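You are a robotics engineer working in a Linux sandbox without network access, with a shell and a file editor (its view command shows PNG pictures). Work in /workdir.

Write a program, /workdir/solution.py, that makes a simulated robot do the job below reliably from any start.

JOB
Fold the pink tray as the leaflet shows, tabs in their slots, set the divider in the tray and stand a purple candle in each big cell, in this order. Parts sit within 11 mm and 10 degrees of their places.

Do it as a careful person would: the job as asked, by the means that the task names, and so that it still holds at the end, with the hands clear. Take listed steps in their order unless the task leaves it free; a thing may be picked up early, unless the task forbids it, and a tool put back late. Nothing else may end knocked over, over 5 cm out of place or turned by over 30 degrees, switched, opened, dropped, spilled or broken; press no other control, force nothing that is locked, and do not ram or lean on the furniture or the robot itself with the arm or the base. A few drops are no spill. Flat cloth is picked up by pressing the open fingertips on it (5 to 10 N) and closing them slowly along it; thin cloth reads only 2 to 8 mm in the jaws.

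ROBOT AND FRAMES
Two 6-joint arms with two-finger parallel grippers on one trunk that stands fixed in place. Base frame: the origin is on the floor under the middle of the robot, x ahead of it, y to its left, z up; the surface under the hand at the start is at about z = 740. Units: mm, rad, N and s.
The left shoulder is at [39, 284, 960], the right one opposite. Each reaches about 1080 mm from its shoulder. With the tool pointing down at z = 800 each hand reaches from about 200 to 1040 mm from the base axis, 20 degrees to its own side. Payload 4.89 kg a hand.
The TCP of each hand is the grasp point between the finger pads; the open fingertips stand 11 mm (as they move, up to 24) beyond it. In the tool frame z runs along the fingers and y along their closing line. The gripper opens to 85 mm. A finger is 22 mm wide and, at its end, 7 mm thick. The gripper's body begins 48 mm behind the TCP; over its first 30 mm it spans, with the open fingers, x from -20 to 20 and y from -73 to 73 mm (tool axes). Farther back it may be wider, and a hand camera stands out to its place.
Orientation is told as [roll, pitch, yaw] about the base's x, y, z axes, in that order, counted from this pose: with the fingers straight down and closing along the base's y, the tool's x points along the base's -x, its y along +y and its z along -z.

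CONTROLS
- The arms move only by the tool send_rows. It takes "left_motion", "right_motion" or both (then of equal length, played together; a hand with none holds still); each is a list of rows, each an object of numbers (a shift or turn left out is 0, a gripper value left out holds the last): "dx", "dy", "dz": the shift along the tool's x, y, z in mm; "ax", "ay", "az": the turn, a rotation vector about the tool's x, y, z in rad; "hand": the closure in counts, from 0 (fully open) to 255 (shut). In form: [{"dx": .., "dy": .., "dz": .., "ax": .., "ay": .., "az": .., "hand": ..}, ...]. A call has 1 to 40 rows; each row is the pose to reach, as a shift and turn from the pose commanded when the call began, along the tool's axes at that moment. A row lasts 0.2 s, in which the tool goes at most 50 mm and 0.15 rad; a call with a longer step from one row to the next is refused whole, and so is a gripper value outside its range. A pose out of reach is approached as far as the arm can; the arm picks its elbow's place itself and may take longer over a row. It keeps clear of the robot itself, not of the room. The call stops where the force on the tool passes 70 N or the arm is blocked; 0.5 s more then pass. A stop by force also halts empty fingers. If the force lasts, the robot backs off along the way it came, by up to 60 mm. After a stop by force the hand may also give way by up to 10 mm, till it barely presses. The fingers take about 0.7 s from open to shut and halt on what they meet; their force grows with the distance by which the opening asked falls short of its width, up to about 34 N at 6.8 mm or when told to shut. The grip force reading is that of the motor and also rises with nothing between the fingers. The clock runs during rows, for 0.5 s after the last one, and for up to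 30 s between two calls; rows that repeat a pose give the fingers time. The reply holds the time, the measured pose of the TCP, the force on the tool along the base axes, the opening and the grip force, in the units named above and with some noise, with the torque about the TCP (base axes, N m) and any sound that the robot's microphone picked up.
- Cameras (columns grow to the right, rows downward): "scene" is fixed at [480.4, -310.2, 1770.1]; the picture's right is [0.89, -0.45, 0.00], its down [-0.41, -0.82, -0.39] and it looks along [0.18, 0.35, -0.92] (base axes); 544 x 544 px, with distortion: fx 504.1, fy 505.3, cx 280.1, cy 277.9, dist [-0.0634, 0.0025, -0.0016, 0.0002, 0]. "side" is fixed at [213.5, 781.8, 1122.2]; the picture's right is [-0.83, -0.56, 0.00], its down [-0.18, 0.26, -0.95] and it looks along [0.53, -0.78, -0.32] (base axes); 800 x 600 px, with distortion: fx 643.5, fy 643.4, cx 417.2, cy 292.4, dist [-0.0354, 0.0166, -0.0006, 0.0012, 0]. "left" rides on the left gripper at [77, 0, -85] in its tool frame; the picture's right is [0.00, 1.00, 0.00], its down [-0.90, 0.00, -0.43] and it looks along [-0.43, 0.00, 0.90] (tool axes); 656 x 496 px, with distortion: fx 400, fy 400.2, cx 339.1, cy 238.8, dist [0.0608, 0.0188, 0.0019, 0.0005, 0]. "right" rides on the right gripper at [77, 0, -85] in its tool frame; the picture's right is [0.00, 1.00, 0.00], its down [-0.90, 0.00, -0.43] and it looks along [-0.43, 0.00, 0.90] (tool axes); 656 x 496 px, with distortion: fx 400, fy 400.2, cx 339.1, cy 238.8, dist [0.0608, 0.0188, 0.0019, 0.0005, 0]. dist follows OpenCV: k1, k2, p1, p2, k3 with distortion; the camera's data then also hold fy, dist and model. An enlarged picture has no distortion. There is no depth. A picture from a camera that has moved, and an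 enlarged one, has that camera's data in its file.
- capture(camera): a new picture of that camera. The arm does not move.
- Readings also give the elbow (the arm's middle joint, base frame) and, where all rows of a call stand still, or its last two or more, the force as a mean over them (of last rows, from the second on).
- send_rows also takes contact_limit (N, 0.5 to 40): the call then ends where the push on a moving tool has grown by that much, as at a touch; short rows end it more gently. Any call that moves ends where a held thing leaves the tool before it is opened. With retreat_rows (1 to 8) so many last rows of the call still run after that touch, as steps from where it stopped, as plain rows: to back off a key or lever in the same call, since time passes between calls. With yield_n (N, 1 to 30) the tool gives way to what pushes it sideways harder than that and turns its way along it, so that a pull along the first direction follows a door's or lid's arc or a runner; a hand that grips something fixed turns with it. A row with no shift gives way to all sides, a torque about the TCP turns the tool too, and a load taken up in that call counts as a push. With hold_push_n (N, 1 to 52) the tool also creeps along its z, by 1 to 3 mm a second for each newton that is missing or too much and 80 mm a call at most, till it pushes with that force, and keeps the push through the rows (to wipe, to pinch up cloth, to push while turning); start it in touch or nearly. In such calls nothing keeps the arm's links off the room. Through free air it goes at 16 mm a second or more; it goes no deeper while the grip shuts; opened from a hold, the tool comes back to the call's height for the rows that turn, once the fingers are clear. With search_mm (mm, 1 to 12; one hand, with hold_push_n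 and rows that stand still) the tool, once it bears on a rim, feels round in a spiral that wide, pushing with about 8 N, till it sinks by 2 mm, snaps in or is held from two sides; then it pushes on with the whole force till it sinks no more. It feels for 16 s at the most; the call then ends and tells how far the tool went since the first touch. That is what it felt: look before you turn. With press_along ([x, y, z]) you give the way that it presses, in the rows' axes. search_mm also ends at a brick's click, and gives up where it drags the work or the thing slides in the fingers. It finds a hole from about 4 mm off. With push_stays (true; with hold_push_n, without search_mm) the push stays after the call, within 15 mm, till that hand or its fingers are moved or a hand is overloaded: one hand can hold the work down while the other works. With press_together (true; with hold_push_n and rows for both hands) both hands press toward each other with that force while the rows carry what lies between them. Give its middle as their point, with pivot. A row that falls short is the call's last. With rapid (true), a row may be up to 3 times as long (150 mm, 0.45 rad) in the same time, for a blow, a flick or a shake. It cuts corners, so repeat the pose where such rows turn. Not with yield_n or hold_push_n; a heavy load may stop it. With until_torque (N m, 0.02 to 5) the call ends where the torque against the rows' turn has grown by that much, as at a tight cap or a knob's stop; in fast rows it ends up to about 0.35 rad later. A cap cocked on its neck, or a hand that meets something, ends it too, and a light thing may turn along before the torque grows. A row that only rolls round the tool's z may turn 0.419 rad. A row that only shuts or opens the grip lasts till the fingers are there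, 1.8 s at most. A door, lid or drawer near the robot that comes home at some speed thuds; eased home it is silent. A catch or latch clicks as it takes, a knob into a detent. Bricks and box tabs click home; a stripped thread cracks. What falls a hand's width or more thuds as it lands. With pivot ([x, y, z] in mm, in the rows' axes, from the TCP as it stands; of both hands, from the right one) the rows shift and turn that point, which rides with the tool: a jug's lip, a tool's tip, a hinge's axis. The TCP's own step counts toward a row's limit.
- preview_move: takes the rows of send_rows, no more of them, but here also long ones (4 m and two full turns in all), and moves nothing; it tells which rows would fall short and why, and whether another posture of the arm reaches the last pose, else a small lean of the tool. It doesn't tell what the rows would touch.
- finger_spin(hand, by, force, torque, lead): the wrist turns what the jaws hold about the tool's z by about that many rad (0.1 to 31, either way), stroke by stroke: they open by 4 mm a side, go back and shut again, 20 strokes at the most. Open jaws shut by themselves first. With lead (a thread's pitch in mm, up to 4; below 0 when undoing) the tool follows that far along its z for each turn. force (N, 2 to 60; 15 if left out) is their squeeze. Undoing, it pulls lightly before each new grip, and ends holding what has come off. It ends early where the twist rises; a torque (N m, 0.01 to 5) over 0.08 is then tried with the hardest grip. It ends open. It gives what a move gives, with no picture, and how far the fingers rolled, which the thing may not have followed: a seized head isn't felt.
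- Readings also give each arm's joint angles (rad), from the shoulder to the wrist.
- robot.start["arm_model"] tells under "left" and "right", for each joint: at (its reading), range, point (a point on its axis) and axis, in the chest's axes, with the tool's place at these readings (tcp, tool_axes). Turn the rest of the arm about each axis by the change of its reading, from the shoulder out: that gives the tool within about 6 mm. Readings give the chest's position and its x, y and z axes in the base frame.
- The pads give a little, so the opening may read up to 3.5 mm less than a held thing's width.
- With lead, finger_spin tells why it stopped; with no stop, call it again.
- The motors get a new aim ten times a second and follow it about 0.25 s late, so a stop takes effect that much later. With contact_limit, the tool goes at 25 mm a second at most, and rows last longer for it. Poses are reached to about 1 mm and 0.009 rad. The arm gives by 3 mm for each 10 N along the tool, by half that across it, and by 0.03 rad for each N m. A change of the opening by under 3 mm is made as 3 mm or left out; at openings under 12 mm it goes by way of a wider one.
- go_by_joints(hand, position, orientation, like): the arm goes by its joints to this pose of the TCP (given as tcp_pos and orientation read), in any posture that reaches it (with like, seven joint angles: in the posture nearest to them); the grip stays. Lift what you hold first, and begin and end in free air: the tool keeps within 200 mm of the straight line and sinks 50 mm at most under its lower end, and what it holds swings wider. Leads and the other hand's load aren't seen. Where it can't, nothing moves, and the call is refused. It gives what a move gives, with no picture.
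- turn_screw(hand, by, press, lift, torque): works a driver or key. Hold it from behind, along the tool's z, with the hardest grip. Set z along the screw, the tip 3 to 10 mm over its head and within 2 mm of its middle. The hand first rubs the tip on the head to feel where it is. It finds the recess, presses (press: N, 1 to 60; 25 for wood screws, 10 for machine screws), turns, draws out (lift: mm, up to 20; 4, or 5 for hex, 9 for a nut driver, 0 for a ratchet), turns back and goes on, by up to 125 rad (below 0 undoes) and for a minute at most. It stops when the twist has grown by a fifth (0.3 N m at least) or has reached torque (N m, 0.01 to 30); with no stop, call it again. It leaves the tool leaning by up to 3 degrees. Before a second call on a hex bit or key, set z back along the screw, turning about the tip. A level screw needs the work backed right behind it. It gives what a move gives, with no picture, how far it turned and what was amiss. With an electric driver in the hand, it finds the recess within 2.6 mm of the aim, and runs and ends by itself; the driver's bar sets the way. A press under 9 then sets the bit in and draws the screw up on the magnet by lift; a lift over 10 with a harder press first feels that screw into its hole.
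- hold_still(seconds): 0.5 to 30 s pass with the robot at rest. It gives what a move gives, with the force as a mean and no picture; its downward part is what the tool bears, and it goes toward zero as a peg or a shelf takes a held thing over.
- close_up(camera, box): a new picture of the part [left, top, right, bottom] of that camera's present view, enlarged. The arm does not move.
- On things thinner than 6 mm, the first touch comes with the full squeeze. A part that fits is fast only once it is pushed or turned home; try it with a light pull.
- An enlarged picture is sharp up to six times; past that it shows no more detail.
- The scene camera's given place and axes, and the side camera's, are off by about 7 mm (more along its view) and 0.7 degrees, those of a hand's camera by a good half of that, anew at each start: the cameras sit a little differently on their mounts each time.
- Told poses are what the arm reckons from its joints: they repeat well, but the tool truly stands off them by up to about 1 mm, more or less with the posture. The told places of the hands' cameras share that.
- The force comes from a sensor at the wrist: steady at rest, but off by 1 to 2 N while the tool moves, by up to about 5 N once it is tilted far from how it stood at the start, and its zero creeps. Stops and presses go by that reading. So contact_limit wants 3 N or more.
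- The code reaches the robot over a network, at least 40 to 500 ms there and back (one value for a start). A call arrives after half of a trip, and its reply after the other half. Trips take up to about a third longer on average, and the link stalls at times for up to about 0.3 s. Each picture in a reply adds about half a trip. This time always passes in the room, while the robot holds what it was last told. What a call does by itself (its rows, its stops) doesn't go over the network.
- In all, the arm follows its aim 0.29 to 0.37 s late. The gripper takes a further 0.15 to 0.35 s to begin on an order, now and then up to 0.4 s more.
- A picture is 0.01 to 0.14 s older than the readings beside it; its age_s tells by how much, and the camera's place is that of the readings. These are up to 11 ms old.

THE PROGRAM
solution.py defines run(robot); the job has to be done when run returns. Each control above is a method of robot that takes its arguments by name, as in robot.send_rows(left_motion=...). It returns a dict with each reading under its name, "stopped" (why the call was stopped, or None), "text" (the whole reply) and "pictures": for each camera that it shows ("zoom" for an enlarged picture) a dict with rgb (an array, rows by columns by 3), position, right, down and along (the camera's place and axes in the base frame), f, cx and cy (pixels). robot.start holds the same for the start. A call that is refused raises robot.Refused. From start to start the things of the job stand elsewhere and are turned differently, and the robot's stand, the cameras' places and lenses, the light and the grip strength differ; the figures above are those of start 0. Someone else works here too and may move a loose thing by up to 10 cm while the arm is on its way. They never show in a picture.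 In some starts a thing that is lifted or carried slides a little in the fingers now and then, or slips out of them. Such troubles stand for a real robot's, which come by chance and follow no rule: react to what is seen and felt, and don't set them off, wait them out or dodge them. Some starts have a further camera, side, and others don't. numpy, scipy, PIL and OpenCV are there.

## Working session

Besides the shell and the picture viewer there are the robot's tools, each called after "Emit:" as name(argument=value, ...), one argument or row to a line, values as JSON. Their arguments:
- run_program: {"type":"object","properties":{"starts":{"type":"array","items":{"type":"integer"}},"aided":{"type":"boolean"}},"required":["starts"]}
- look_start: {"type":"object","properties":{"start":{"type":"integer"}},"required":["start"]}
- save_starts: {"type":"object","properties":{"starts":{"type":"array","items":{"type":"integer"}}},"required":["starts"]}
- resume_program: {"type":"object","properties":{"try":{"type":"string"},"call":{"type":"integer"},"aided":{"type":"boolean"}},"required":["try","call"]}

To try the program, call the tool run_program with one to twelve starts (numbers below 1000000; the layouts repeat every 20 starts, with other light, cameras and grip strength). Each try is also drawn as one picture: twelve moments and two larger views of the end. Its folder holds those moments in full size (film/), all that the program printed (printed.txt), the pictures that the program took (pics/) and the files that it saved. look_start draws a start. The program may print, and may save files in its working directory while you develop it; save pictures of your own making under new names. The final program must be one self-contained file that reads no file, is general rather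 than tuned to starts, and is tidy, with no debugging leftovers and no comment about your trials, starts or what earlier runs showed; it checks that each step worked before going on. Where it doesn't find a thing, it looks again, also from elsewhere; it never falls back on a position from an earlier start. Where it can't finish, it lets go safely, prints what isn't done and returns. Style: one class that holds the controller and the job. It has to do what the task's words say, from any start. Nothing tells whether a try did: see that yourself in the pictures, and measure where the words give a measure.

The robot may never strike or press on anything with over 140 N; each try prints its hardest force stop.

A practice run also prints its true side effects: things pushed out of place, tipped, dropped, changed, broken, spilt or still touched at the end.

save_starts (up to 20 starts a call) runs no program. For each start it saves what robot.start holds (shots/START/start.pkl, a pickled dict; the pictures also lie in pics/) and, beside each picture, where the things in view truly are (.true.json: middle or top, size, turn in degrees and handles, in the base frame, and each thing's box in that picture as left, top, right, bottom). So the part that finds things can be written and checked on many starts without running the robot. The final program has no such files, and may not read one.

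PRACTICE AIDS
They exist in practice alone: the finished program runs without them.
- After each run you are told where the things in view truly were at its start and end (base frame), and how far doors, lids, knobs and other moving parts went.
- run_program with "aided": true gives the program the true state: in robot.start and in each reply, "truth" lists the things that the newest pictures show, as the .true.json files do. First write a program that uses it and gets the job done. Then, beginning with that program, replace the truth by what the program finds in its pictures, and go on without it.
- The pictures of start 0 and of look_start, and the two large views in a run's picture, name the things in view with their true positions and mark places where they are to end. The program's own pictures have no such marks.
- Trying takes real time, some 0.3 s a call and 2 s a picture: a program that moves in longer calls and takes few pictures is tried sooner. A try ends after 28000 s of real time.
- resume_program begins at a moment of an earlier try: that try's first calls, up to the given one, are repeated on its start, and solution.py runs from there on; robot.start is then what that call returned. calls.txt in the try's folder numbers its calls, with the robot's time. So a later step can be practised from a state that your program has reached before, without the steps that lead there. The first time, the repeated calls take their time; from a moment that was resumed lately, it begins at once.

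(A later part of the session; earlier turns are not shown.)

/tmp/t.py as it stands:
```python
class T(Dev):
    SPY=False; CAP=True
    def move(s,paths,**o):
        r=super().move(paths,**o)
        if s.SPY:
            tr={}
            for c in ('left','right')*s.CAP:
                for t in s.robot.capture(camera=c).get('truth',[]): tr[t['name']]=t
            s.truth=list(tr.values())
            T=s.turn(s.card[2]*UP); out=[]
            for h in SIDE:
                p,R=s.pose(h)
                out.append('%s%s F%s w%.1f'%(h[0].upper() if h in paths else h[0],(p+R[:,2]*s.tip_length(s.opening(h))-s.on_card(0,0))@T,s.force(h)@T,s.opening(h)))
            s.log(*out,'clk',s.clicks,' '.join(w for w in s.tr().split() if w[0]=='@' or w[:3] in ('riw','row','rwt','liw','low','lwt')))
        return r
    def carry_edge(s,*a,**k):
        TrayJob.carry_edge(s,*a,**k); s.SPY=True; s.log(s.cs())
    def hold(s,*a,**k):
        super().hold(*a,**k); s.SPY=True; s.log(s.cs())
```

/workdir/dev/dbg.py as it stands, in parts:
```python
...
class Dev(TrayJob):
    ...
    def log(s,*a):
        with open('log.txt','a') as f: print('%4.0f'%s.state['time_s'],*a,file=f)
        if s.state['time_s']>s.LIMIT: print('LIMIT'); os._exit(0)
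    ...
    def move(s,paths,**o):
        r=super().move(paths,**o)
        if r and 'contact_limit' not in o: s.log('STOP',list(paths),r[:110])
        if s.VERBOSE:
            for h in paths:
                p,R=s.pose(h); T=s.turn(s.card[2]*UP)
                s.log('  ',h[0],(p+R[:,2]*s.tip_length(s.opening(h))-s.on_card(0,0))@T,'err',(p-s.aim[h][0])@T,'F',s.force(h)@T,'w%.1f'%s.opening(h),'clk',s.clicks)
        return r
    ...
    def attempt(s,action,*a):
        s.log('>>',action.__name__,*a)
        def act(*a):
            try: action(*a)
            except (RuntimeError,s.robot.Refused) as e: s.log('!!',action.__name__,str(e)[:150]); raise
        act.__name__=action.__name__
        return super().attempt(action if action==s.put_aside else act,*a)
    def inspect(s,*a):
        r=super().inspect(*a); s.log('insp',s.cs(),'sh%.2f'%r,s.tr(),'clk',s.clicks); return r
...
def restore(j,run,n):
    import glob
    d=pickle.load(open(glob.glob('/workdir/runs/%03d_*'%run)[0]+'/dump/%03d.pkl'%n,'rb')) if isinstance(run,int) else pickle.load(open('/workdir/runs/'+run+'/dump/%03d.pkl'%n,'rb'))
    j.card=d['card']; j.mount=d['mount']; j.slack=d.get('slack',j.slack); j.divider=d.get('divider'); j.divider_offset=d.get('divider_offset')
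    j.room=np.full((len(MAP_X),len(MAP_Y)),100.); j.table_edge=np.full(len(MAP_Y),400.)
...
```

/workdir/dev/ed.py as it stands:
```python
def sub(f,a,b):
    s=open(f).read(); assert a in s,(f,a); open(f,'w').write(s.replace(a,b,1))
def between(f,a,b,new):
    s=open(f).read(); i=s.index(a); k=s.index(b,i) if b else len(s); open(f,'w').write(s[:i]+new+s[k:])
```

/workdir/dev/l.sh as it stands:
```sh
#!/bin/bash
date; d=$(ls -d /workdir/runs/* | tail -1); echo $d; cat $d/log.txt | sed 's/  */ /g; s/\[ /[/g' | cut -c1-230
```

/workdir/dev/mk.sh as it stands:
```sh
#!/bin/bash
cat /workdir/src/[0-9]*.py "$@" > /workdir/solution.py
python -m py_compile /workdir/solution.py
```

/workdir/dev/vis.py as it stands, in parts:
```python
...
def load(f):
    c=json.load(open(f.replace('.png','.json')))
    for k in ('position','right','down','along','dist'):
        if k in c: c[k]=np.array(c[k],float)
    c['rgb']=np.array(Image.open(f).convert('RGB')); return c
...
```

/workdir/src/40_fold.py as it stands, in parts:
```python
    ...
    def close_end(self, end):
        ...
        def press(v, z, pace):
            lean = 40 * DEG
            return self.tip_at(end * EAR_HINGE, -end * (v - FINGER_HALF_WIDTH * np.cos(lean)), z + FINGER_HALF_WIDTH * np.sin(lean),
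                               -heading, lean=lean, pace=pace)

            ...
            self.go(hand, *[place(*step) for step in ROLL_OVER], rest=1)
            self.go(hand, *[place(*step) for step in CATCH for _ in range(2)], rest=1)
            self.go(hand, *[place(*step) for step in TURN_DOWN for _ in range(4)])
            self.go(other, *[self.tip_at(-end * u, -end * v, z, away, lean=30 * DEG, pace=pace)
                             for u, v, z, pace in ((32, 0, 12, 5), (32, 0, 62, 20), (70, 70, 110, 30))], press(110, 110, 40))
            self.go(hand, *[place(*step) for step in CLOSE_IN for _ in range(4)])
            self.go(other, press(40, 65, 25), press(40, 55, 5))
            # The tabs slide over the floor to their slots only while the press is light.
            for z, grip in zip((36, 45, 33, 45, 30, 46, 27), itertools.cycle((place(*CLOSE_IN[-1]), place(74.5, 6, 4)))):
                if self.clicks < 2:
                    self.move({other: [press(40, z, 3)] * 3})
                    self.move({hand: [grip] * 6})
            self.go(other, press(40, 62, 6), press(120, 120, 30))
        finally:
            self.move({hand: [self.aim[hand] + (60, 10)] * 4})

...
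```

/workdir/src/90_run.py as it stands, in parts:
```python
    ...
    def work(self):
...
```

```bash
cd /workdir; for s in 5 9 14 7; do echo == $s; grep -v '^ *[0-9]*    [lr] ' runs/048_start$s/log.txt | sed 's/  */ /g; s/\[ /[/g' | cut -c1-170 | grep -v 'calib\|>> park\|divfit\| pose '; done
```

```text
== 5
 0 >> make_tray
 5 survey div [612.2 -68.3 775.6] cand [728. 64.] [784. -142.] [614. 68.]
 5 edge 438.0 goal [575. 235. 0.] fault -10
 14 card l [635.4 382.1] -90.1 sh0.69 @634,387,741/90
 34 card l [606.2 273.4] 29.6 sh0.53 @600,277,741/30
 52 card l [584.3 233.9] 4.4 sh0.62 @576,243,741/4 rwt=1
 68 card l [576.8 239.5] -0.7 sh0.66 @568,245,741/0 rwt=1
 110 insp [568.6 244.9] 0.1 sh0.92 @568,245,741/0 rwt=1 clk 0
 110 >> raise_wall 1
 158 insp [569.1 244.4] 0.3 86 0 0 0 0 0 0 0 0 0 sh0.92 @568,245,741/0 bw=84 lbe=-1 rbe=-1 rwt=1 clk 0
 158 >> raise_wall -1
 211 insp [570.3 245.5] 0.3 86 85 0 0 0 0 0 0 0 0 sh0.90 @570,246,741/0 bw=84 fw=82 lbe=-1 lfe=-1 rbe=-1 rfe=-1 rwt=1 clk 0
 211 >> fold_ears -1
 258 insp [571. 246.2] 0.2 87 83 0 0 87 84 0 0 0 0 sh0.92 @571,247,741/0 bw=84 fw=79 lbe=-1 lfe=86 rbe=-1 rfe=86 rwt=1 clk 0
 258 >> fold_ears 1
 306 insp [572.1 245.7] 0.6 83 83 87 82 87 84 0 0 0 0 sh0.88 @571,246,741/1 bw=80 fw=79 lbe=83 lfe=86 rbe=88 rfe=86 rwt=1 clk 0
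 306 >> close_end 1
 387 insp [571.6 244. ] 1.6 89 90 87 87 87 89 88 0 89 0 sh0.89 @574,245,741/2 bw=87 fw=87 lbe=83 lfe=86 rbe=90 rfe=90 riw=91 row=89 rwt=88 clk 2
 387 >> close_end -1
 467 STOP ['left'] stopped in row 4 (left hand): the force on the tool passed its limit at 72 N (the readings are from after the 
 472 STOP ['left'] stopped in row 10 (left hand): the force on the tool passed its limit at 74 N (the readings are from after the
 482 insp [575.8 244.3] 1.0 91 91 91 87 91 89 91 91 91 90 sh0.89 @575,245,741/1 bw=89 fw=89 lbe=90 lfe=90 liw=84 low=90 lwt=96 rbe=90 rfe=90 riw=91 rwt=88 clk 2
 482 >> put_in_divider
 482 >> survey False
 493 card ll [575.1 245. ] 0.9 91 91 91 91 91 91 91 91 91 91 sh0.61 @575,245,741/1 bw=89 fw=89 lbe=90 liw=84 low=90 lwt=96 rbe=90 rfe=90 riw=91 row=89 rwt=88
 493 survey div [615.9 -68.9 758.3] cand [722. 72.] [616. 68.] [780. -144.]
 493 >> set_divider
 511 divider [614.0, -68.0, 762.0] err[0.6 -0.4 -0.5] tilt 1/0 dyaw -0.1 sh0.50
 519 !! set_divider it has been moved
 519 >> check_divider
 530 !! check_divider the divider does not lie in the tray
 530 >> survey False
 537 survey div [615.3 -68.9 759.9] cand [616. 68.] [722. 72.] [780. -144.]
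 537 >> set_divider
 555 divider [614.0, -68.0, 762.0] err[0.5 -0.3 -0.3] tilt 0/0 dyaw -0.1 sh0.48
 576 card l [576.4 242.3] 1.0 91 91 91 91 91 91 91 91 91 91 sh0.68 @575,245,741/1 bw=89 fw=89 lbe=90 lfe=90 liw=84 low=90 lwt=96 rbe=90 riw=91 row=89 rwt=88
 583 lower left -2.6 [0.3 0.4 0.8]
 588 >> check_divider
 599 >> put_in_candles
 606 survey div [614.5 -68.3 761.7] cand [616. 68.] [722. 72.] [780. -144.]
 606 >> move_candle [616. 68. 766.] 0
 619 candle [614.0, 68.0, 773.0] err[0.2 -0.2 -0.1] tilt 1/0 h91 sh0.79
 625 recheck [0.3 -0. 0. ] [614.0, 68.0, 773.0] err[0.5 -0.2 -0.1] tilt 1/0 h91 sh0.87 w58.1
 636 recheck [0.1 0.1 -2.7] [628.0, 246.0, 834.0] err[1.1 -0. -2.7] tilt 1/0 h124 sh0.68 w39.6
 642 lower left -3.2 [0.9 -0.5 0.5]
 653 card ll [575.7 243.7] 0.1 91 91 91 91 91 91 91 91 91 91 sh0.62 @575,245,741/1 bw=89 fw=89 lbe=90 liw=84 low=90 lwt=96 rbe=90 rfe=90 riw=91 row=89 rwt=88
 653 survey div [614.5 -68.3 761.7] cand [722. 72.] [630. 244.] [780. -144.]
 666 filled 0 [0.3 -0.2 22. ] t0
 666 >> move_candle [722. 72. 766.] 1
 680 candle [721.0, 77.0, 773.0] err[0.4 -0.9 -0.1] tilt 1/0 h41 sh0.80
 685 recheck [0.4 -0.2 0. ] [721.0, 77.0, 773.0] err[0.8 -1. -0.1] tilt 1/0 h41 sh0.82 w57.1
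 696 recheck [-0.7 -0.2 -2.9] [574.0, 244.0, 833.0] err[0.9 -0.1 -1.9] tilt 1/0 h69 sh0.77 w39.6
 703 lower left -2.5 [0.4 0.1 0.7]
 713 card ll [575.3 244.9] 1.0 91 91 91 91 91 91 91 91 91 91 sh0.58 @575,245,741/1 bw=89 fw=89 lbe=90 liw=84 low=90 lwt=96 rbe=90 rfe=90 riw=91 row=89 rwt=88
 713 survey div [614.5 -68.3 761.7] cand [630. 244.] [576. 242.] [780. -144.]
 713 filled 0 [0.6 -0.9 22. ] t0
 713 filled 1 [-0.6 -0.9 22. ] t0
 713 filled 0 [0.6 -0.9 22. ] t0
 713 filled 1 [-0.6 -0.9 22. ] t0
 713 >> move_candle [780. -144. 766.] 2
 728 candle [783.0, -146.0, 759.0] err[0.9 -0.6 -0.2] tilt 85/88 h-84 sh0.84
 735 recheck [-0.6 0.5 0. ] [783.0, -146.0, 759.0] err[0.3 -0.1 -0.2] tilt 85/88 h-84 sh0.78 w58.1
 744 recheck [-0.3 1. -0.9] [784.0, -146.0, 846.0] err[-0.4 0.4 -1.9] tilt 85/88 h-84 sh0.74 w38.9
 754 lower right -0.2 [-1.2 0.3 -1.6]
 769 card ll [575.3 244.9] 0.9 91 91 91 91 91 91 91 91 91 91 sh0.69 @575,245,741/1 bw=89 fw=89 lbe=90 liw=84 low=90 lwt=96 rbe=90 rfe=90 riw=91 row=89 rwt=88
 769 survey div [614.5 -68.3 761.7] cand [630. 244.] [576. 242.] [540. 128.]
 769 filled 0 [0.5 -0.9 22. ] t0
 769 filled 1 [-0.6 -1. 22. ] t0
 769 filled 0 [0.5 -0.9 22. ] t0
 769 filled 1 [-0.6 -1. 22. ] t0
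 769 >> move_candle [540. 128. 766.] 2
 783 candle [541.0, 129.0, 760.0] err[-0.1 -1. 0.3] tilt 1/0 h102 sh0.79
 788 recheck [0.7 0. 0. ] [541.0, 129.0, 760.0] err[0.6 -1. 0.3] tilt 1/0 h102 sh0.82 w57.1
 799 recheck [0.4 -0.1 -2. ] [575.0, 245.0, 834.0] err[0.6 -0.1 -2. ] tilt 1/0 h134 sh0.57 w39.6
 805 lower left -1.6 [-0.3 0.2 0.4]
 816 card ll [575.2 245. ] 0.9 91 91 91 91 91 91 91 91 91 91 sh0.63 @575,245,741/1 bw=89 fw=89 lbe=90 liw=84 low=90 lwt=96 rbe=90 rfe=90 riw=91 row=89 rwt=88
 816 survey div [614.5 -68.3 761.7] cand [630. 244.] [576. 244.] [524. 242.]
 816 filled 0 [0.7 -1. 22. ] t0
 830 filled 0 [0.2 -0.1 22. ] t0
 830 filled 1 [-0.9 0.1 22. ] t0
 830 filled 2 [-0.8 0.3 22. ] t0
== 9
 0 >> make_tray
 5 survey div [584.5 -92.5 766.6] cand [732. -16.] [772. 70.] [564. 46.]
 5 edge 440.0 goal [565. 230. 0.] fault -10
 87 insp [557.9 233.4] 1.5 sh0.89 @558,233,741/-178 clk 0
 87 >> raise_wall 1
 136 insp [558.4 233. ] 1.8 85 0 0 0 0 0 0 0 0 0 sh0.86 @559,233,741/-178 fw=83 lfe=-1 rfe=-1 clk 0
 136 >> raise_wall -1
 186 insp [559.4 234.1] 1.6 86 87 0 0 0 0 0 0 0 0 sh0.85 @560,234,741/-178 bw=84 fw=83 lbe=-1 lfe=-1 rbe=-1 rfe=-1 clk 0
 186 >> fold_ears -1
 232 insp [560.3 234.5] 1.4 86 84 0 0 80 82 0 0 0 0 sh0.87 @560,234,741/-178 bw=80 fw=83 lbe=80 lfe=-1 rbe=84 rfe=-1 clk 0
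 232 >> fold_ears 1
 279 insp [561.1 233.2] 2.4 82 84 80 83 80 82 0 0 0 0 sh0.87 @561,233,741/-177 bw=80 fw=79 lbe=80 lfe=81 rbe=84 rfe=84 clk 0
 279 >> close_end 1
 373 insp [560.1 234.4] 2.1 90 90 77 85 77 85 89 0 89 0 sh0.90 @562,234,741/-178 bw=87 fw=87 lbe=89 lfe=89 liw=89 low=89 lwt=90 rbe=84 rfe=84 clk 2
 373 >> close_end -1
 436 STOP ['right'] stopped in row 3 (left hand): the force on the tool passed its limit at 70 N (the readings are from after the 
 445 insp [560.6 234.7] 2.1 91 91 91 85 91 85 91 91 91 90 sh0.94 @561,234,741/-178 bw=89 fw=89 lbe=90 lfe=90 liw=89 lwt=90 rbe=90 rfe=90 riw=88 rwt=93 clk 2
 445 >> put_in_divider
 445 >> survey False
 455 survey div [585.7 -86.3 753.6] cand [764. 72.] [726. -14.] [562. 46.]
 455 >> set_divider
 473 divider [585.0, -87.0, 762.0] err[0. 0.6 -0.9] tilt 0/0 dyaw -0.9 sh0.59
 493 card l [562.3 233.4] 1.9 91 91 91 91 91 91 91 91 91 91 sh0.68 @561,234,741/-178 bw=89 fw=89 lfe=90 liw=89 low=89 lwt=90 rbe=90 rfe=90 riw=88 row=89 rwt=93
 500 lower left -1.4 [0.5 -0.2 0.7]
 505 >> check_divider
 515 >> put_in_candles
 522 survey div [585. -86.4 761.1] cand [764. 72.] [726. -14.] [562. 46.]
 522 >> move_candle [562. 46. 766.] 0
 536 candle [563.0, 45.0, 773.0] err[0.1 1.1 0.1] tilt 1/0 h35 sh0.86
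 541 recheck [0.2 0.1 0. ] [563.0, 45.0, 773.0] err[0.3 1.2 0.1] tilt 1/0 h35 sh0.85 w57.1
 551 recheck [-0.1 2.4 -3.5] [614.0, 238.0, 833.0] err[0.4 1.2 -2.5] tilt 1/1 h73 sh0.66 w39.6
 558 lower left -2.4 [0.4 0.5 0.9]
 569 survey div [585. -86.4 761.1] cand [726. -14.] [766. 72.] [614. 236.]
 569 filled 0 [0.5 -1.2 22. ] t0
 569 filled 0 [0.5 -1.2 22. ] t0
 569 >> move_candle [766. 72. 766.] 1
 582 candle [772.0, 73.0, 766.0] err[0.6 0.8 -0.3] tilt 28/28 h6 sh0.81
 592 recheck [-2.1 -0.7 0. ] [772.0, 73.0, 766.0] err[-1.5 0.1 -0.3] tilt 28/28 h6 sh0.54 w58.0
 606 recheck [1.2 0.4 -2.3] [562.0, 235.0, 833.0] err[0.7 0.9 -1.3] tilt 0/0 h-180 sh0.75 w39.6
 612 lower left -1.7 [0.6 -0.2 0.5]
 622 survey div [585. -86.4 761.1] cand [726. -14.] [616. 236.] [562. 234.]
 622 filled 0 [1.3 -1.1 22. ] t0
 622 filled 1 [0.3 -1.7 22. ] t0
 622 filled 0 [1.3 -1.1 22. ] t0
 622 filled 1 [0.3 -1.7 22. ] t0
 622 >> move_candle [726. -14. 766.] 2
 636 candle [726.0, -13.0, 773.0] err[0. 0.2 -0. ] tilt 1/0 h-101 sh0.90
 642 recheck [0. 0.1 0. ] [726.0, -13.0, 773.0] err[0. 0.3 -0. ] tilt 1/0 h-101 sh0.87 w58.0
 653 recheck [-0.3 0.6 -1.5] [560.0, 236.0, 835.0] err[0.4 -0.2 -2.5] tilt 1/0 h-131 sh0.48 w39.3
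 659 lower right -2.1 [-0.5 -0.5 3.7]
 672 survey div [585. -86.4 761.1] cand [614. 236.] [562. 234.] [508. 230.]
 672 filled 0 [1. -1.3 22. ] t0
 672 filled 1 [0. -1.7 22. ] t0
 685 filled 0 [0.7 -1.4 22. ] t0
 685 filled 1 [-0.3 -1.7 22. ] t0
 685 filled 2 [0.7 -1. 22. ] t0
== 14
 0 >> make_tray
 6 survey div [605.9 -21.7 764.3] cand [826. -114.] [740. 2.] [784. 86.]
 6 edge 486.0 goal [605. 230. 0.] fault -14
 14 card l [698.5 349. ] -53.7 sh0.61 @702,345,741/-54
 29 card l [621.8 262.1] -15.2 sh0.58 @616,259,741/-14
 43 card l [607.6 239.2] -3.9 sh0.65 @602,235,741/-3
 58 card l [606.5 236.4] -3.1 sh0.65 @601,232,741/-2
 72 card l [605.8 230.6] -0.5 sh0.63 @600,230,741/-1
 116 insp [600.8 230.7] -1.2 sh0.76 @600,230,741/-1 clk 0
 116 >> raise_wall 1
 178 insp [600.6 230. ] -1.0 86 0 0 0 0 0 0 0 0 0 sh0.86 @601,230,741/-1 bw=83 lbe=-1 rbe=-1 clk 0
 178 >> raise_wall -1
 242 insp [602.6 231.1] -1.0 86 86 0 0 0 0 0 0 0 0 sh0.85 @602,231,741/-1 bw=83 fw=83 lbe=-1 lfe=-1 rbe=-1 rfe=-1 clk 0
 242 >> fold_ears -1
 250 card r [601.6 230.2] -0.6 85 86 0 0 0 0 0 0 0 0 sh0.55 @602,231,741/-1 bw=83 fw=83 lbe=-1 lfe=-1 rbe=-1 rfe=-1
 292 insp [603.6 231.9] -1.1 86 82 0 0 82 85 0 0 0 0 sh0.82 @603,231,741/-1 bw=83 fw=80 lbe=-1 lfe=85 rbe=-1 rfe=83 clk 0
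 292 >> fold_ears 1
 340 insp [604.2 231. ] -0.5 83 84 84 83 81 84 0 0 0 0 sh0.81 @603,231,741/-1 bw=79 fw=80 lbe=86 lfe=85 rbe=82 rfe=83 clk 0
 340 >> close_end 1
 424 insp [605.7 231.4] 0.4 90 89 84 85 81 88 90 0 90 0 sh0.71 @607,230,741/0 bw=87 fw=87 lbe=86 lfe=85 rbe=90 rfe=90 riw=91 row=89 rwt=88 clk 2
 424 >> close_end -1
 502 card lr [607.8 232. ] 0.5 91 91 91 85 91 88 91 91 91 90 sh0.67 @607,232,741/1 bw=89 fw=89 lbe=90 lfe=90 liw=85 lwt=94 rbe=90 rfe=90 riw=90 row=89 rwt=90
 502 card lr [607.8 232. ] 0.5 91 91 91 85 91 88 91 91 91 90 sh0.67 @607,232,741/1 bw=89 fw=89 lbe=90 lfe=90 liw=85 lwt=94 rbe=90 rfe=90 riw=90 row=89 rwt=90
 502 insp [607.8 232. ] 0.5 91 91 91 85 91 88 91 91 91 90 sh0.67 @607,232,741/1 bw=89 fw=89 lbe=90 lfe=90 liw=85 lwt=94 rbe=90 rfe=90 riw=90 row=89 rwt=90 clk 2
 502 >> put_in_divider
 502 >> survey False
 514 survey div [608.6 -22.9 759.3] cand [822. -118.] [736. -2.] [784. 86.]
 514 >> set_divider
 533 divider [608.0, -24.0, 762.0] err[0.9 0.7 -0.6] tilt 0/0 dyaw -0.0 sh0.58
 560 lower left -2.9 [0.3 -0.2 0.4]
 565 >> check_divider
 576 >> put_in_candles
 583 survey div [608.9 -23.3 761.4] cand [822. -118.] [734. -4.] [784. 86.]
 583 >> move_candle [784. 86. 766.] 0
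 597 candle [777.0, 89.0, 773.0] err[1.5 1.1 0.2] tilt 1/0 h66 sh0.80
 603 recheck [0. -0.1 0. ] [777.0, 89.0, 773.0] err[1.5 1. 0.2] tilt 1/0 h66 sh0.87 w57.4
 614 recheck [-0.1 0.5 -2.8] [660.0, 234.0, 833.0] err[1.8 0.1 -1.8] tilt 1/3 h91 sh0.63 w39.7
 621 lower left -1.5 [-0.1 -1.1 0.2]
 633 survey div [608.9 -23.3 761.4] cand [822. -118.] [662. 234.] [734. -4.]
 633 filled 0 [0.7 -1.5 22. ] t0
 633 filled 0 [0.7 -1.5 22. ] t0
 633 >> move_candle [734. -4. 766.] 1
 648 candle [733.0, -7.0, 773.0] err[0.6 0.4 0. ] tilt 1/0 h105 sh0.82
 653 recheck [0.5 0. 0. ] [733.0, -7.0, 773.0] err[1.1 0.4 0. ] tilt 1/0 h105 sh0.85 w58.0
 665 recheck [0.9 1. -3.5] [608.0, 233.0, 832.0] err[1. 1.2 -1.5] tilt 1/0 h138 sh0.76 w39.7
 672 lower left -2.5 [-0.6 -0.7 0.5]
 684 survey div [608.9 -23.3 761.4] cand [822. -118.] [662. 234.] [608. 232.]
 684 filled 0 [0.2 -1.5 22. ] t0
 684 filled 1 [-0.9 -2. 22. ] t0
 684 filled 0 [0.2 -1.5 22. ] t0
 684 filled 1 [-0.9 -2. 22. ] t0
 684 >> move_candle [822. -118. 766.] 2
 698 candle [827.0, -121.0, 766.0] err[-0.5 0.4 -0.6] tilt 29/29 h-85 sh0.91
 704 recheck [0.4 0.3 0. ] [827.0, -121.0, 766.0] err[-0.1 0.7 -0.6] tilt 29/29 h-85 sh0.80 w57.4
 717 recheck [0.2 0.5 -1.3] [609.0, 233.0, 834.0] err[-0.1 0.8 -1.3] tilt 0/1 h-85 sh0.59 w39.7
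 724 lower right -1.7 [-0.2 -0.7 1.5]
 737 survey div [608.9 -23.3 761.4] cand [662. 234.] [608. 232.] [556. 232.]
 737 filled 0 [0.6 -1.4 22. ] t0
 737 filled 1 [-0.5 -1.9 22. ] t0
 737 filled 2 [-1.4 -2.4 22. ] t0
 737 filled 0 [0.6 -1.4 22. ] t0
 737 filled 1 [-0.5 -1.9 22. ] t0
 737 filled 2 [-1.4 -2.4 22. ] t0
== 7
 0 >> make_tray
 6 survey div [617.5 -62.9 760.6] cand [756. -224.] [774. -154.] [768. -44.]
 6 edge 436.0 goal [575. 150. 0.] fault -10
 111 insp [576.2 154.2] -0.3 sh0.88 @576,155,741/0 clk 0
 111 >> raise_wall 1
 163 insp [577.3 153.7] -0.1 86 0 0 0 0 0 0 0 0 0 sh0.84 @577,155,741/0 bw=83 lbe=-1 rbe=-1 clk 0
 163 >> raise_wall -1
 216 insp [578. 154.6] -0.2 86 86 0 0 0 0 0 0 0 0 sh0.87 @578,155,741/0 bw=83 fw=83 lbe=-1 lfe=-1 rbe=-1 rfe=-1 clk 0
 216 >> fold_ears -1
 268 insp [579.4 155.9] -0.1 86 82 0 0 90 82 0 0 0 0 sh0.86 @579,156,741/0 bw=83 fw=79 lbe=-1 lfe=85 rbe=-1 rfe=88 clk 0
 268 >> fold_ears 1
 318 insp [580.9 155.5] -0.1 83 82 81 83 90 82 0 0 0 0 sh0.81 @580,156,741/0 bw=80 fw=79 lbe=84 lfe=85 rbe=83 rfe=88 clk 0
 318 >> close_end 1
 401 insp [580.7 151. ] 4.1 90 89 80 87 90 85 89 0 89 0 sh0.77 @582,152,741/4 bw=87 fw=87 lbe=84 lfe=85 rbe=90 rfe=90 riw=83 row=89 rwt=97 clk 2
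 401 >> close_end -1
 487 insp [580.6 168.4] 16.5 91 91 91 87 91 84 91 91 91 90 sh0.86 @580,169,741/16 bw=89 fw=89 lbe=90 lfe=90 liw=87 lwt=92 rbe=90 riw=83 row=89 rwt=96 clk 2
 487 >> put_in_divider
 487 >> survey False
 498 survey div [615.1 -61.5 761.7] cand [754. -222.] [774. -152.] [778. -38.]
 498 >> set_divider
 517 divider [616.0, -60.0, 762.0] err[-0.3 0.5 -0.8] tilt 0/0 dyaw -0.5 sh0.41
 539 card l [581.1 167.6] 16.2 91 91 91 91 91 91 91 91 91 91 sh0.67 @580,169,741/16 bw=89 fw=89 lbe=90 lfe=90 liw=87 low=89 lwt=92 rfe=90 riw=83 row=89 rwt=96
 547 lower left -1.7 [0.5 0. 0.8]
 552 >> check_divider
 564 >> put_in_candles
 571 survey div [615.7 -59.5 761.2] cand [754. -222.] [772. -152.] [778. -38.]
 571 >> move_candle [778. -38. 766.] 0
 586 candle [774.0, -41.0, 773.0] err[0.8 -1.1 -0.5] tilt 1/0 h-123 sh0.63
 592 recheck [0.2 -0.2 0. ] [774.0, -41.0, 773.0] err[0.9 -1.3 -0.5] tilt 1/0 h-123 sh0.90 w58.0
 605 recheck [-0. -1.8 -1.7] [630.0, 183.0, 834.0] err[1. -1.9 -1.7] tilt 1/0 h-134 sh0.78 w39.6
 612 lower right -1.9 [-0.6 0. 1.3]
 625 survey div [615.7 -59.5 761.2] cand [632. 184.] [752. -222.] [772. -152.]
 625 filled 0 [3.1 1.9 22. ] t0
 625 filled 0 [3.1 1.9 22. ] t0
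 625 >> move_candle [772. -152. 766.] 1
 640 candle [769.0, -152.0, 773.0] err[0.3 -1. -0.8] tilt 1/0 h-120 sh0.70
 646 recheck [0.6 -0.2 0. ] [769.0, -152.0, 773.0] err[0.9 -1.2 -0.8] tilt 1/0 h-120 sh0.87 w57.1
 659 recheck [-0.4 -1.4 -1.6] [578.0, 167.0, 834.0] err[1.3 -0.7 -1.6] tilt 1/1 h-124 sh0.75 w39.3
 666 lower right -1.8 [-0.8 0.1 1.2]
 679 survey div [615.7 -59.5 761.2] cand [634. 184.] [580. 168.] [752. -222.]
 679 filled 0 [3.1 1.5 22. ] t0
 679 filled 1 [1.8 0.6 22. ] t0
 679 filled 0 [3.1 1.5 22. ] t0
 679 filled 1 [1.8 0.6 22. ] t0
 679 >> move_candle [752. -222. 766.] 2
 694 candle [755.0, -224.0, 766.0] err[0.4 -0.6 -1.2] tilt 29/29 h-96 sh0.78
 700 recheck [0.8 0.7 0. ] [755.0, -224.0, 766.0] err[1.3 0. -1.2] tilt 29/29 h-96 sh0.84 w58.0
 709 !! move_candle it slipped out of the fingers
 721 survey div [615.7 -59.5 761.2] cand [632. 184.] [580. 168.] [752. -222.]
 721 filled 0 [2.8 1.8 22. ] t0
 721 filled 1 [1.5 0.9 22. ] t0
 721 filled 0 [2.8 1.8 22. ] t0
 721 filled 1 [1.5 0.9 22. ] t0
 721 >> move_candle [752. -222. 766.] 2
 735 candle [753.0, -223.0, 766.0] err[0.7 -1.1 -0.4] tilt 32/30 h-92 sh0.70
 742 recheck [0.6 0.7 0. ] [753.0, -223.0, 766.0] err[1.3 -0.5 -0.4] tilt 32/30 h-92 sh0.72 w58.0
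 755 recheck [1.2 -2.6 -0.1] [580.0, 168.0, 835.0] err[1.1 -2.4 -1.1] tilt 0/5 h-180 sh0.30 w39.6
 755 recheck [0.4 -2.6 0.6] [580.0, 168.0, 835.0] err[-0.1 -2.3 -0.4] tilt 5/5 h159 sh0.43 w39.6
 762 lower right 1.2 [-0.8 0.2 1.4]
 775 survey div [615.7 -59.5 761.2] cand [632. 184.] [580. 168.] [530. 154.]
 775 filled 0 [2.9 1.9 22. ] t0
 775 filled 1 [1.7 1.1 22. ] t0
 775 filled 2 [2.4 1. 22. ] t0
 775 filled 0 [2.9 1.9 22. ] t0
 775 filled 1 [1.7 1.1 22. ] t0
 775 filled 2 [2.4 1. 22. ] t0
```

```bash
cd /workdir; cat >> dev/dbg.py <<'E'
def auto_restore(j):
    """restores from the first dump taken after the moment resumed"""
    import glob
    S=j.robot.start
    for r in sorted(glob.glob('/workdir/runs/*/dump'),reverse=True):
        fs=sorted(glob.glob(r+'/*.pkl'))
        if len(fs)<20: continue
        D=[pickle.load(open(f,'rb')) for f in fs]
        for k,d in enumerate(D[:-1]):
            if abs(d['state']['time_s']-S['time_s'])<1.2 and np.allclose(d['state']['left_tcp_pos'],S['left_tcp_pos'],atol=1.5) and D[k+1]['state']['time_s']>d['state']['time_s']:
                restore(j,r.split('/')[-2],k+2); j.log('restored',r,k+2); return
    raise SystemExit('no dump')
E
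cat > /tmp/x.py <<'E'
def run(robot):
    j=T(robot); auto_restore(j)
    j.attempt(j.close_end,-1); j.SPY=False; j.inspect()
E
dev/mk.sh dev/dbg.py /tmp/t.py /tmp/x.py; awk '$2>384 && $2<485' runs/048_start5/calls.txt | tr '\n' ';'; echo;  awk '$2>370 && $2<446' runs/048_start9/calls.txt | tr '\n' ';'
```

```text
155 385.1 s send_rows;156 386.9 s send_rows;157 387.0 s capture;158 387.2 s capture;159 390.7 s send_rows;160 393.7 s send_rows;161 395.9 s send_rows;162 396.0 s capture;163 400.6 s send_rows;164 402.4 s send_rows;165 404.8 s send_rows;166 406.8 s send_rows;167 408.1 s send_rows;168 411.5 s send_rows;169 413.9 s send_rows;170 417.9 s send_rows;171 425.0 s send_rows;172 432.2 s send_rows;173 436.6 s send_rows;174 441.6 s send_rows;175 446.5 s send_rows;176 448.6 s send_rows;177 451.3 s send_rows;178 453.6 s send_rows;179 455.0 s send_rows;180 458.1 s send_rows;181 459.7 s send_rows;182 462.1 s send_rows;183 463.4 s send_rows;184 465.6 s send_rows;185 466.9 s send_rows;186 469.7 s send_rows;187 472.2 s send_rows;188 474.2 s send_rows;189 476.3 s send_rows;190 478.7 s send_rows;191 480.5 s send_rows;192 482.3 s send_rows;193 482.5 s capture;194 482.7 s capture;
152 371.5 s send_rows;153 373.2 s send_rows;154 373.3 s capture;155 373.5 s capture;156 376.9 s send_rows;157 379.9 s send_rows;158 382.0 s send_rows;159 382.1 s capture;160 385.8 s send_rows;161 387.5 s send_rows;162 389.8 s send_rows;163 391.8 s send_rows;164 395.1 s send_rows;165 398.3 s send_rows;166 402.2 s send_rows;167 409.4 s send_rows;168 416.5 s send_rows;169 420.9 s send_rows;170 425.8 s send_rows;171 429.7 s send_rows;172 431.9 s send_rows;173 434.4 s send_rows;174 435.9 s send_rows;175 438.1 s send_rows;176 441.4 s send_rows;177 443.2 s send_rows;178 445.1 s send_rows;179 445.2 s capture;180 445.4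 s capture;
```

```bash
cd /workdir; sed -i 's/zip((36, 45, 33, 45, 30, 46, 27)/zip((37, 45, 35, 46, 33, 46, 31)/' src/40_fold.py; dev/mk.sh dev/dbg.py /tmp/t.py /tmp/x.py
```

```text
(no output)
```

Emit:
resume_program(
  try="048_start13",
  call=178,
  aided=true,
)

```text
start 13: the program ran to its end; ended at 528 s after 75 calls; force stops 0; side effects: none; picture: runs/053_start13/film.png
truly, at the start (base frame, mm): pink tray middle [698.0, 264.0, 741.0], turned -85.0 degrees; card divider middle [577.0, -66.0, 762.0], turned 43.0 degrees; blossom candle middle [751.0, -76.0, 773.0], turned 26.0 degrees; blossom candle middle [690.0, -183.0, 773.0], turned -40.0 degrees; blossom candle middle [807.0, -199.0, 759.0], turned -103.0 degrees; pink tray front wall middle [619.0, 256.0, 741.0], turned to -0.0 degrees (shut 90.0, open 0.0); pink tray back wall middle [777.0, 271.0, 741.0], turned to -0.0 degrees (shut 90.0, open 0.0); pink tray left outer wall middle [688.0, 373.0, 741.0], turned to 0.0 degrees (shut 90.0, open 0.0); pink tray right outer wall middle [708.0, 155.0, 741.0], turned to 0.0 degrees (shut 90.0, open 0.0); pink tray left front ear middle [610.0, 364.0, 741.0], turned to -0.0 degrees (shut 90.0, open 0.0); pink tray right front ear middle [631.0, 149.0, 741.0], turned to -0.0 degrees (shut 90.0, open 0.0); pink tray left wall top middle [685.0, 399.0, 741.0], turned to -0.0 degrees (shut 90.0, open 0.0); pink tray right wall top middle [711.0, 129.0, 741.0], turned to -0.0 degrees (shut 90.0, open 0.0); pink tray left back ear middle [766.0, 378.0, 741.0], turned to 0.0 degrees (shut 90.0, open 0.0); pink tray right back ear middle [786.0, 164.0, 741.0], turned to -0.0 degrees (shut 90.0, open 0.0); candle board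 middle [684.0, -103.0, 746.0], turned -103.0 degrees
truly, at the end (base frame, mm): pink tray middle [576.0, 190.0, 741.0], turned 15.0 degrees; card divider middle [577.0, -66.0, 762.0], turned 43.0 degrees; blossom candle middle [751.0, -76.0, 773.0], turned 26.0 degrees; blossom candle middle [690.0, -183.0, 773.0], turned -40.0 degrees; blossom candle middle [807.0, -199.0, 759.0], turned -103.0 degrees; pink tray back wall middle [562.0, 245.0, 765.0], turned to 89.2 degrees (shut 90.0, open 0.0); pink tray right wall top middle [657.0, 211.0, 788.0], turned to 95.6 degrees (shut 90.0, open 0.0); pink tray right back ear middle [649.0, 242.0, 763.0], turned to 89.5 degrees (shut 90.0, open 0.0); pink tray front wall middle [590.0, 136.0, 765.0], turned to 89.2 degrees (shut 90.0, open 0.0); pink tray right inner wall middle [654.0, 210.0, 765.0], turned to 83.5 degrees (shut 90.0, open 0.0); pink tray right outer wall middle [659.0, 212.0, 765.0], turned to 89.4 degrees (shut 90.0, open 0.0); pink tray left wall top middle [495.0, 169.0, 788.0], turned to 95.9 degrees (shut 90.0, open 0.0); pink tray left front ear middle [503.0, 138.0, 763.0], turned to 89.5 degrees (shut 90.0, open 0.0); pink tray left back ear middle [487.0, 200.0, 763.0], turned to 89.5 degrees (shut 90.0, open 0.0); pink tray right front ear middle [665.0, 180.0, 763.0], turned to 89.5 degrees (shut 90.0, open 0.0); pink tray left inner wall middle [497.0, 170.0, 764.0], turned to 83.2 degrees (shut 90.0, open 0.0)
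truly, parts that move: pink tray front wall turns from 90 (shut) to 0 (open) degrees: -0 at the start, -0 to 140.3 on the way, 89.2 at the end; pink tray back wall turns from 90 (shut) to 0 (open) degrees: -0 at the start, -0 to 139.2 on the way, 89.2 at the end; pink tray left outer wall turns from 90 (shut) to 0 (open) degrees: 0 at the start, 0 to 90.5 on the way, 89.4 at the end; pink tray right outer wall turns from 90 (shut) to 0 (open) degrees: 0 at the start, -0.1 to 90.5 on the way, 89.4 at the end; pink tray left front ear turns from 90 (shut) to 0 (open) degrees: -0 at the start, -6 to 151.6 on the way, 89.5 at the end; pink tray right front ear turns from 90 (shut) to 0 (open) degrees: -0 at the start, -6 to 153.2 on the way, 89.5 at the end; pink tray left wall top turns from 90 (shut) to 0 (open) degrees: -0 at the start, -0.1 to 97.3 on the way, 95.9 at the end; pink tray right wall top turns from 90 (shut) to 0 (open) degrees: -0 at the start, -0 to 97.9 on the way, 95.6 at the end
```

```bash
cd /workdir; dev/l.sh
```

```text
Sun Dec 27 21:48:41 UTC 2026
/workdir/runs/053_start13
 432 restored /workdir/runs/048_start13/dump 37
 432 >> close_end -1
 440 [578.4 170.7] 1.8 91 91 91 87 91 84 91 0 91 0
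 445 l[29.7 -0.3 6.4] F[-6.9 0.4 31.6] w0.0 R[-213.2 -0. 99.6] F[0.8 -0.3 0.4] w0.0 clk 0 @579,170,741/1 riw=84 row=89 rwt=97
 447 l[29.8 -0.3 6.4] F[-6.2 0.5 31.4] w0.0 R[-200.1 -0.2 10.1] F[0.3 -0.2 0.7] w0.0 clk 0 @579,170,741/1 riw=84 row=89 rwt=97
 450 l[29.9 -0.3 6.4] F[-6. -0. 31.] w0.0 R[-198.6 -0.5 -7. ] F[0.2 -0.4 0.9] w0.0 clk 0 @579,170,741/1 riw=83 row=89 rwt=97
 453 l[30. -0.5 6.4] F[-4.9 1.3 31.2] w0.0 R[-193.2 0.1 -7.1] F[-2.9 0.1 0.2] w0.0 clk 0 @580,170,741/1 riw=83 row=89 rwt=97
 457 l[30.2 -0.6 6.4] F[-4.4 1.2 31. ] w0.0 R[-187.5 -0.1 16.2] F[-3.9 0.2 1. ] w0.0 clk 0 @580,169,741/1 liw=13 low=1 lwt=14 riw=83 row=89 rwt=97
 459 l[30.4 -0.7 6.4] F[-3.8 0.8 31.3] w0.0 R[-156.3 0.1 39.8] F[-0.7 -0.4 0.8] w0.0 clk 0 @580,169,741/1 liw=48 low=6 lwt=25 riw=83 row=89 rwt=97
 459 [578.4 170.7] 1.8 91 91 91 87 91 84 91 0 91 0
 464 l[30.5 -0.6 6.4] F[-3.5 0.6 31. ] w0.0 R[-196.8 -0.1 4.2] F[0.3 -0.4 0.5] w0.0 clk 0 @580,169,741/1 liw=21 lwt=9 riw=83 row=89 rwt=96
 472 l[30.8 -0.3 6.3] F[-2.4 0.6 30.4] w0.0 R[-78.5 -0.4 54.7] F[-0.2 -0.8 2.5] w0.0 clk 0 @580,169,741/1 liw=68 low=82 lwt=23 riw=83 row=89 rwt=96
 479 l[31. -0.4 6.3] F[-2.1 0.6 30.5] w0.0 R[-75. -0.5 42.7] F[0.6 -2.4 1.7] w31.2 clk 0 @580,169,741/1 liw=80 low=90 lwt=21 riw=83 row=89 rwt=96
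 484 l[31. -0.4 6.3] F[-2.2 0.5 30.5] w0.0 R[-71.4 -0.3 5.7] F[1.4 0.5 0.9] w31.2 clk 0 @580,169,741/1 liw=125 low=88 lwt=19 riw=83 row=89 rwt=96
 490 L[-84.1 101.3 117.8] F[0.9 0.6 -0.7] w0.0 r[-71.3 -0.1 5.4] F[0.8 -0. 0.8] w31.7 clk 0 @580,171,741/2 liw=124 low=88 lwt=19 riw=83 row=89 rwt=96
 496 l[-84. 101.3 117.6] F[0.9 0.6 -0.6] w0.0 R[-82.5 0.1 5.6] F[0.7 -0.5 0.5] w11.7 clk 0 @577,171,741/2 liw=129 low=90 lwt=43 riw=83 row=89 rwt=96
 498 L[-83.1 31.3 62.5] F[0.8 0.7 -0.5] w0.0 r[-82.9 0.1 5.6] F[0.4 -0.1 0. ] w11.7 clk 0 @576,171,742/2 liw=129 low=90 lwt=43 riw=83 row=89 rwt=96
 502 l[-82.9 30.8 56.9] F[0.9 1.1 2.1] w0.0 R[-83. 0.2 5.6] F[-0. -0.1 0.5] w11.7 clk 0 @577,171,741/2 liw=101 low=89 lwt=72 riw=83 row=89 rwt=96
 504 L[-82. 30.8 56. ] F[-2.4 -3.6 38.4] w0.0 r[-83.2 -0.1 5.9] F[1.8 0.2 -0.3] w11.7 clk 0 @577,171,741/2 liw=99 low=90 lwt=75 riw=83 row=89 rwt=96
 507 l[-82. 30.8 55.9] F[-2.6 -3.3 38.7] w0.0 R[-83.2 -0.1 5.9] F[2. 0.1 -0.4] w11.7 clk 0 @577,171,741/2 liw=99 low=90 lwt=75 riw=83 row=89 rwt=96
 509 L[-82.8 30.8 55.9] F[-0.1 -2.5 15.5] w0.0 r[-83.2 -0.1 5.9] F[0.7 -0.2 0.6] w11.2 clk 0 @577,171,741/2 liw=97 low=89 lwt=77 riw=83 row=89 rwt=96
 512 l[-81.3 31.9 55. ] F[4.3 -0.4 10.6] w0.0 R[-84.7 0. 6.1] F[-3.3 0.7 0.4] w6.8 clk 0 @577,173,742/3 liw=98 low=90 lwt=83 riw=83 row=89 rwt=96
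 514 L[-79.5 32.8 49.9] F[11.8 -0.6 8.6] w0.0 r[-84.8 -0.1 6.1] F[-5.5 -0.3 2. ] w7.5 clk 2 @577,177,742/6 liw=84 low=90 lwt=97 riw=84 row=89 rwt=96
 518 l[-80.6 33. 48. ] F[3.9 1.7 19.8] w0.0 R[-83.8 -0.2 6.2] F[-2.4 -0.1 0.7] w12.5 clk 2 @576,177,744/6 liw=83 low=90 lwt=97 riw=84 row=89 rwt=96
 521 L[-82.9 111.5 126. ] F[0.6 0.7 -1. ] w0.0 r[-83.2 -0.2 5.9] F[0.5 -0.2 0.4] w12.0 clk 2 @576,190,741/15 liw=83 low=90 lwt=97 riw=84 row=89 rwt=96
 524 l[-83.1 111.4 126. ] F[0.5 0.7 -0.9] w0.0 R[-83.2 -0.4 11.2] F[0.3 -0. 0.7] w60.1 clk 2 @576,190,741/15 liw=83 low=89 lwt=96 riw=84 row=89 rwt=96
 528 insp [574.9 190.1] 14.3 91 91 91 82 91 75 91 0 91 0 sh0.80 @576,190,741/15 bw=89 fw=89 lbe=90 lfe=90 liw=83 lwt=96 rbe=90 rfe=90 riw=84 row=89 rwt=96 clk 2
```

```bash
cd /workdir; python - <<'E'
import sys; sys.path.insert(0,'dev')
from ed import *
sub('src/40_fold.py',"""                    self.move({other: [press(40, z, 3)] * 3})
                    self.move({hand: [grip] * 6})
""","""                    self.move({other: [press(40, z, 3)] * 3})
                if self.clicks < 2:
                    self.move({hand: [grip] * 6})
""")
E
grep -n -A10 'The tabs slide' src/40_fold.py
cat > /tmp/x.py <<'E'
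Dev.carry_edge=_carry
def run(robot):
    j=Dev(robot); j.LIMIT=1800; j.work()
E
dev/mk.sh dev/dbg.py /tmp/x.py
cat > dev/s.sh <<'E'
#!/bin/bash
# short report of a batch: the troubles only
for d in /workdir/runs/$1_*; do echo "== $d $(tail -1 $d/printed.txt | cut -c1-100)"; grep -E '!!|STOP|no reach|LIMIT' $d/log.txt | sed 's/  */ /g; s/\[ /[/g' | cut -c1-150; grep '>>' $d/log.txt | awk '{printf "%s:%s ",$1,substr($3,1,7)}'; echo; done
E
chmod +x dev/s.sh
```

```text
153:            # The tabs slide over the floor to their slots only while the press is light.
154-            for z, grip in zip((37, 45, 35, 46, 33, 46, 31), itertools.cycle((place(*CLOSE_IN[-1]), place(74.5, 6, 4)))):
155-                if self.clicks < 2:
156-                    self.move({other: [press(40, z, 3)] * 3})
157-                if self.clicks < 2:
158-                    self.move({hand: [grip] * 6})
159-            self.go(other, press(40, 62, 6), press(120, 120, 30))
160-        finally:
161-            self.move({hand: [self.aim[hand] + (60, 10)] * 4})
162-
163-    def fold_tray(self):
```

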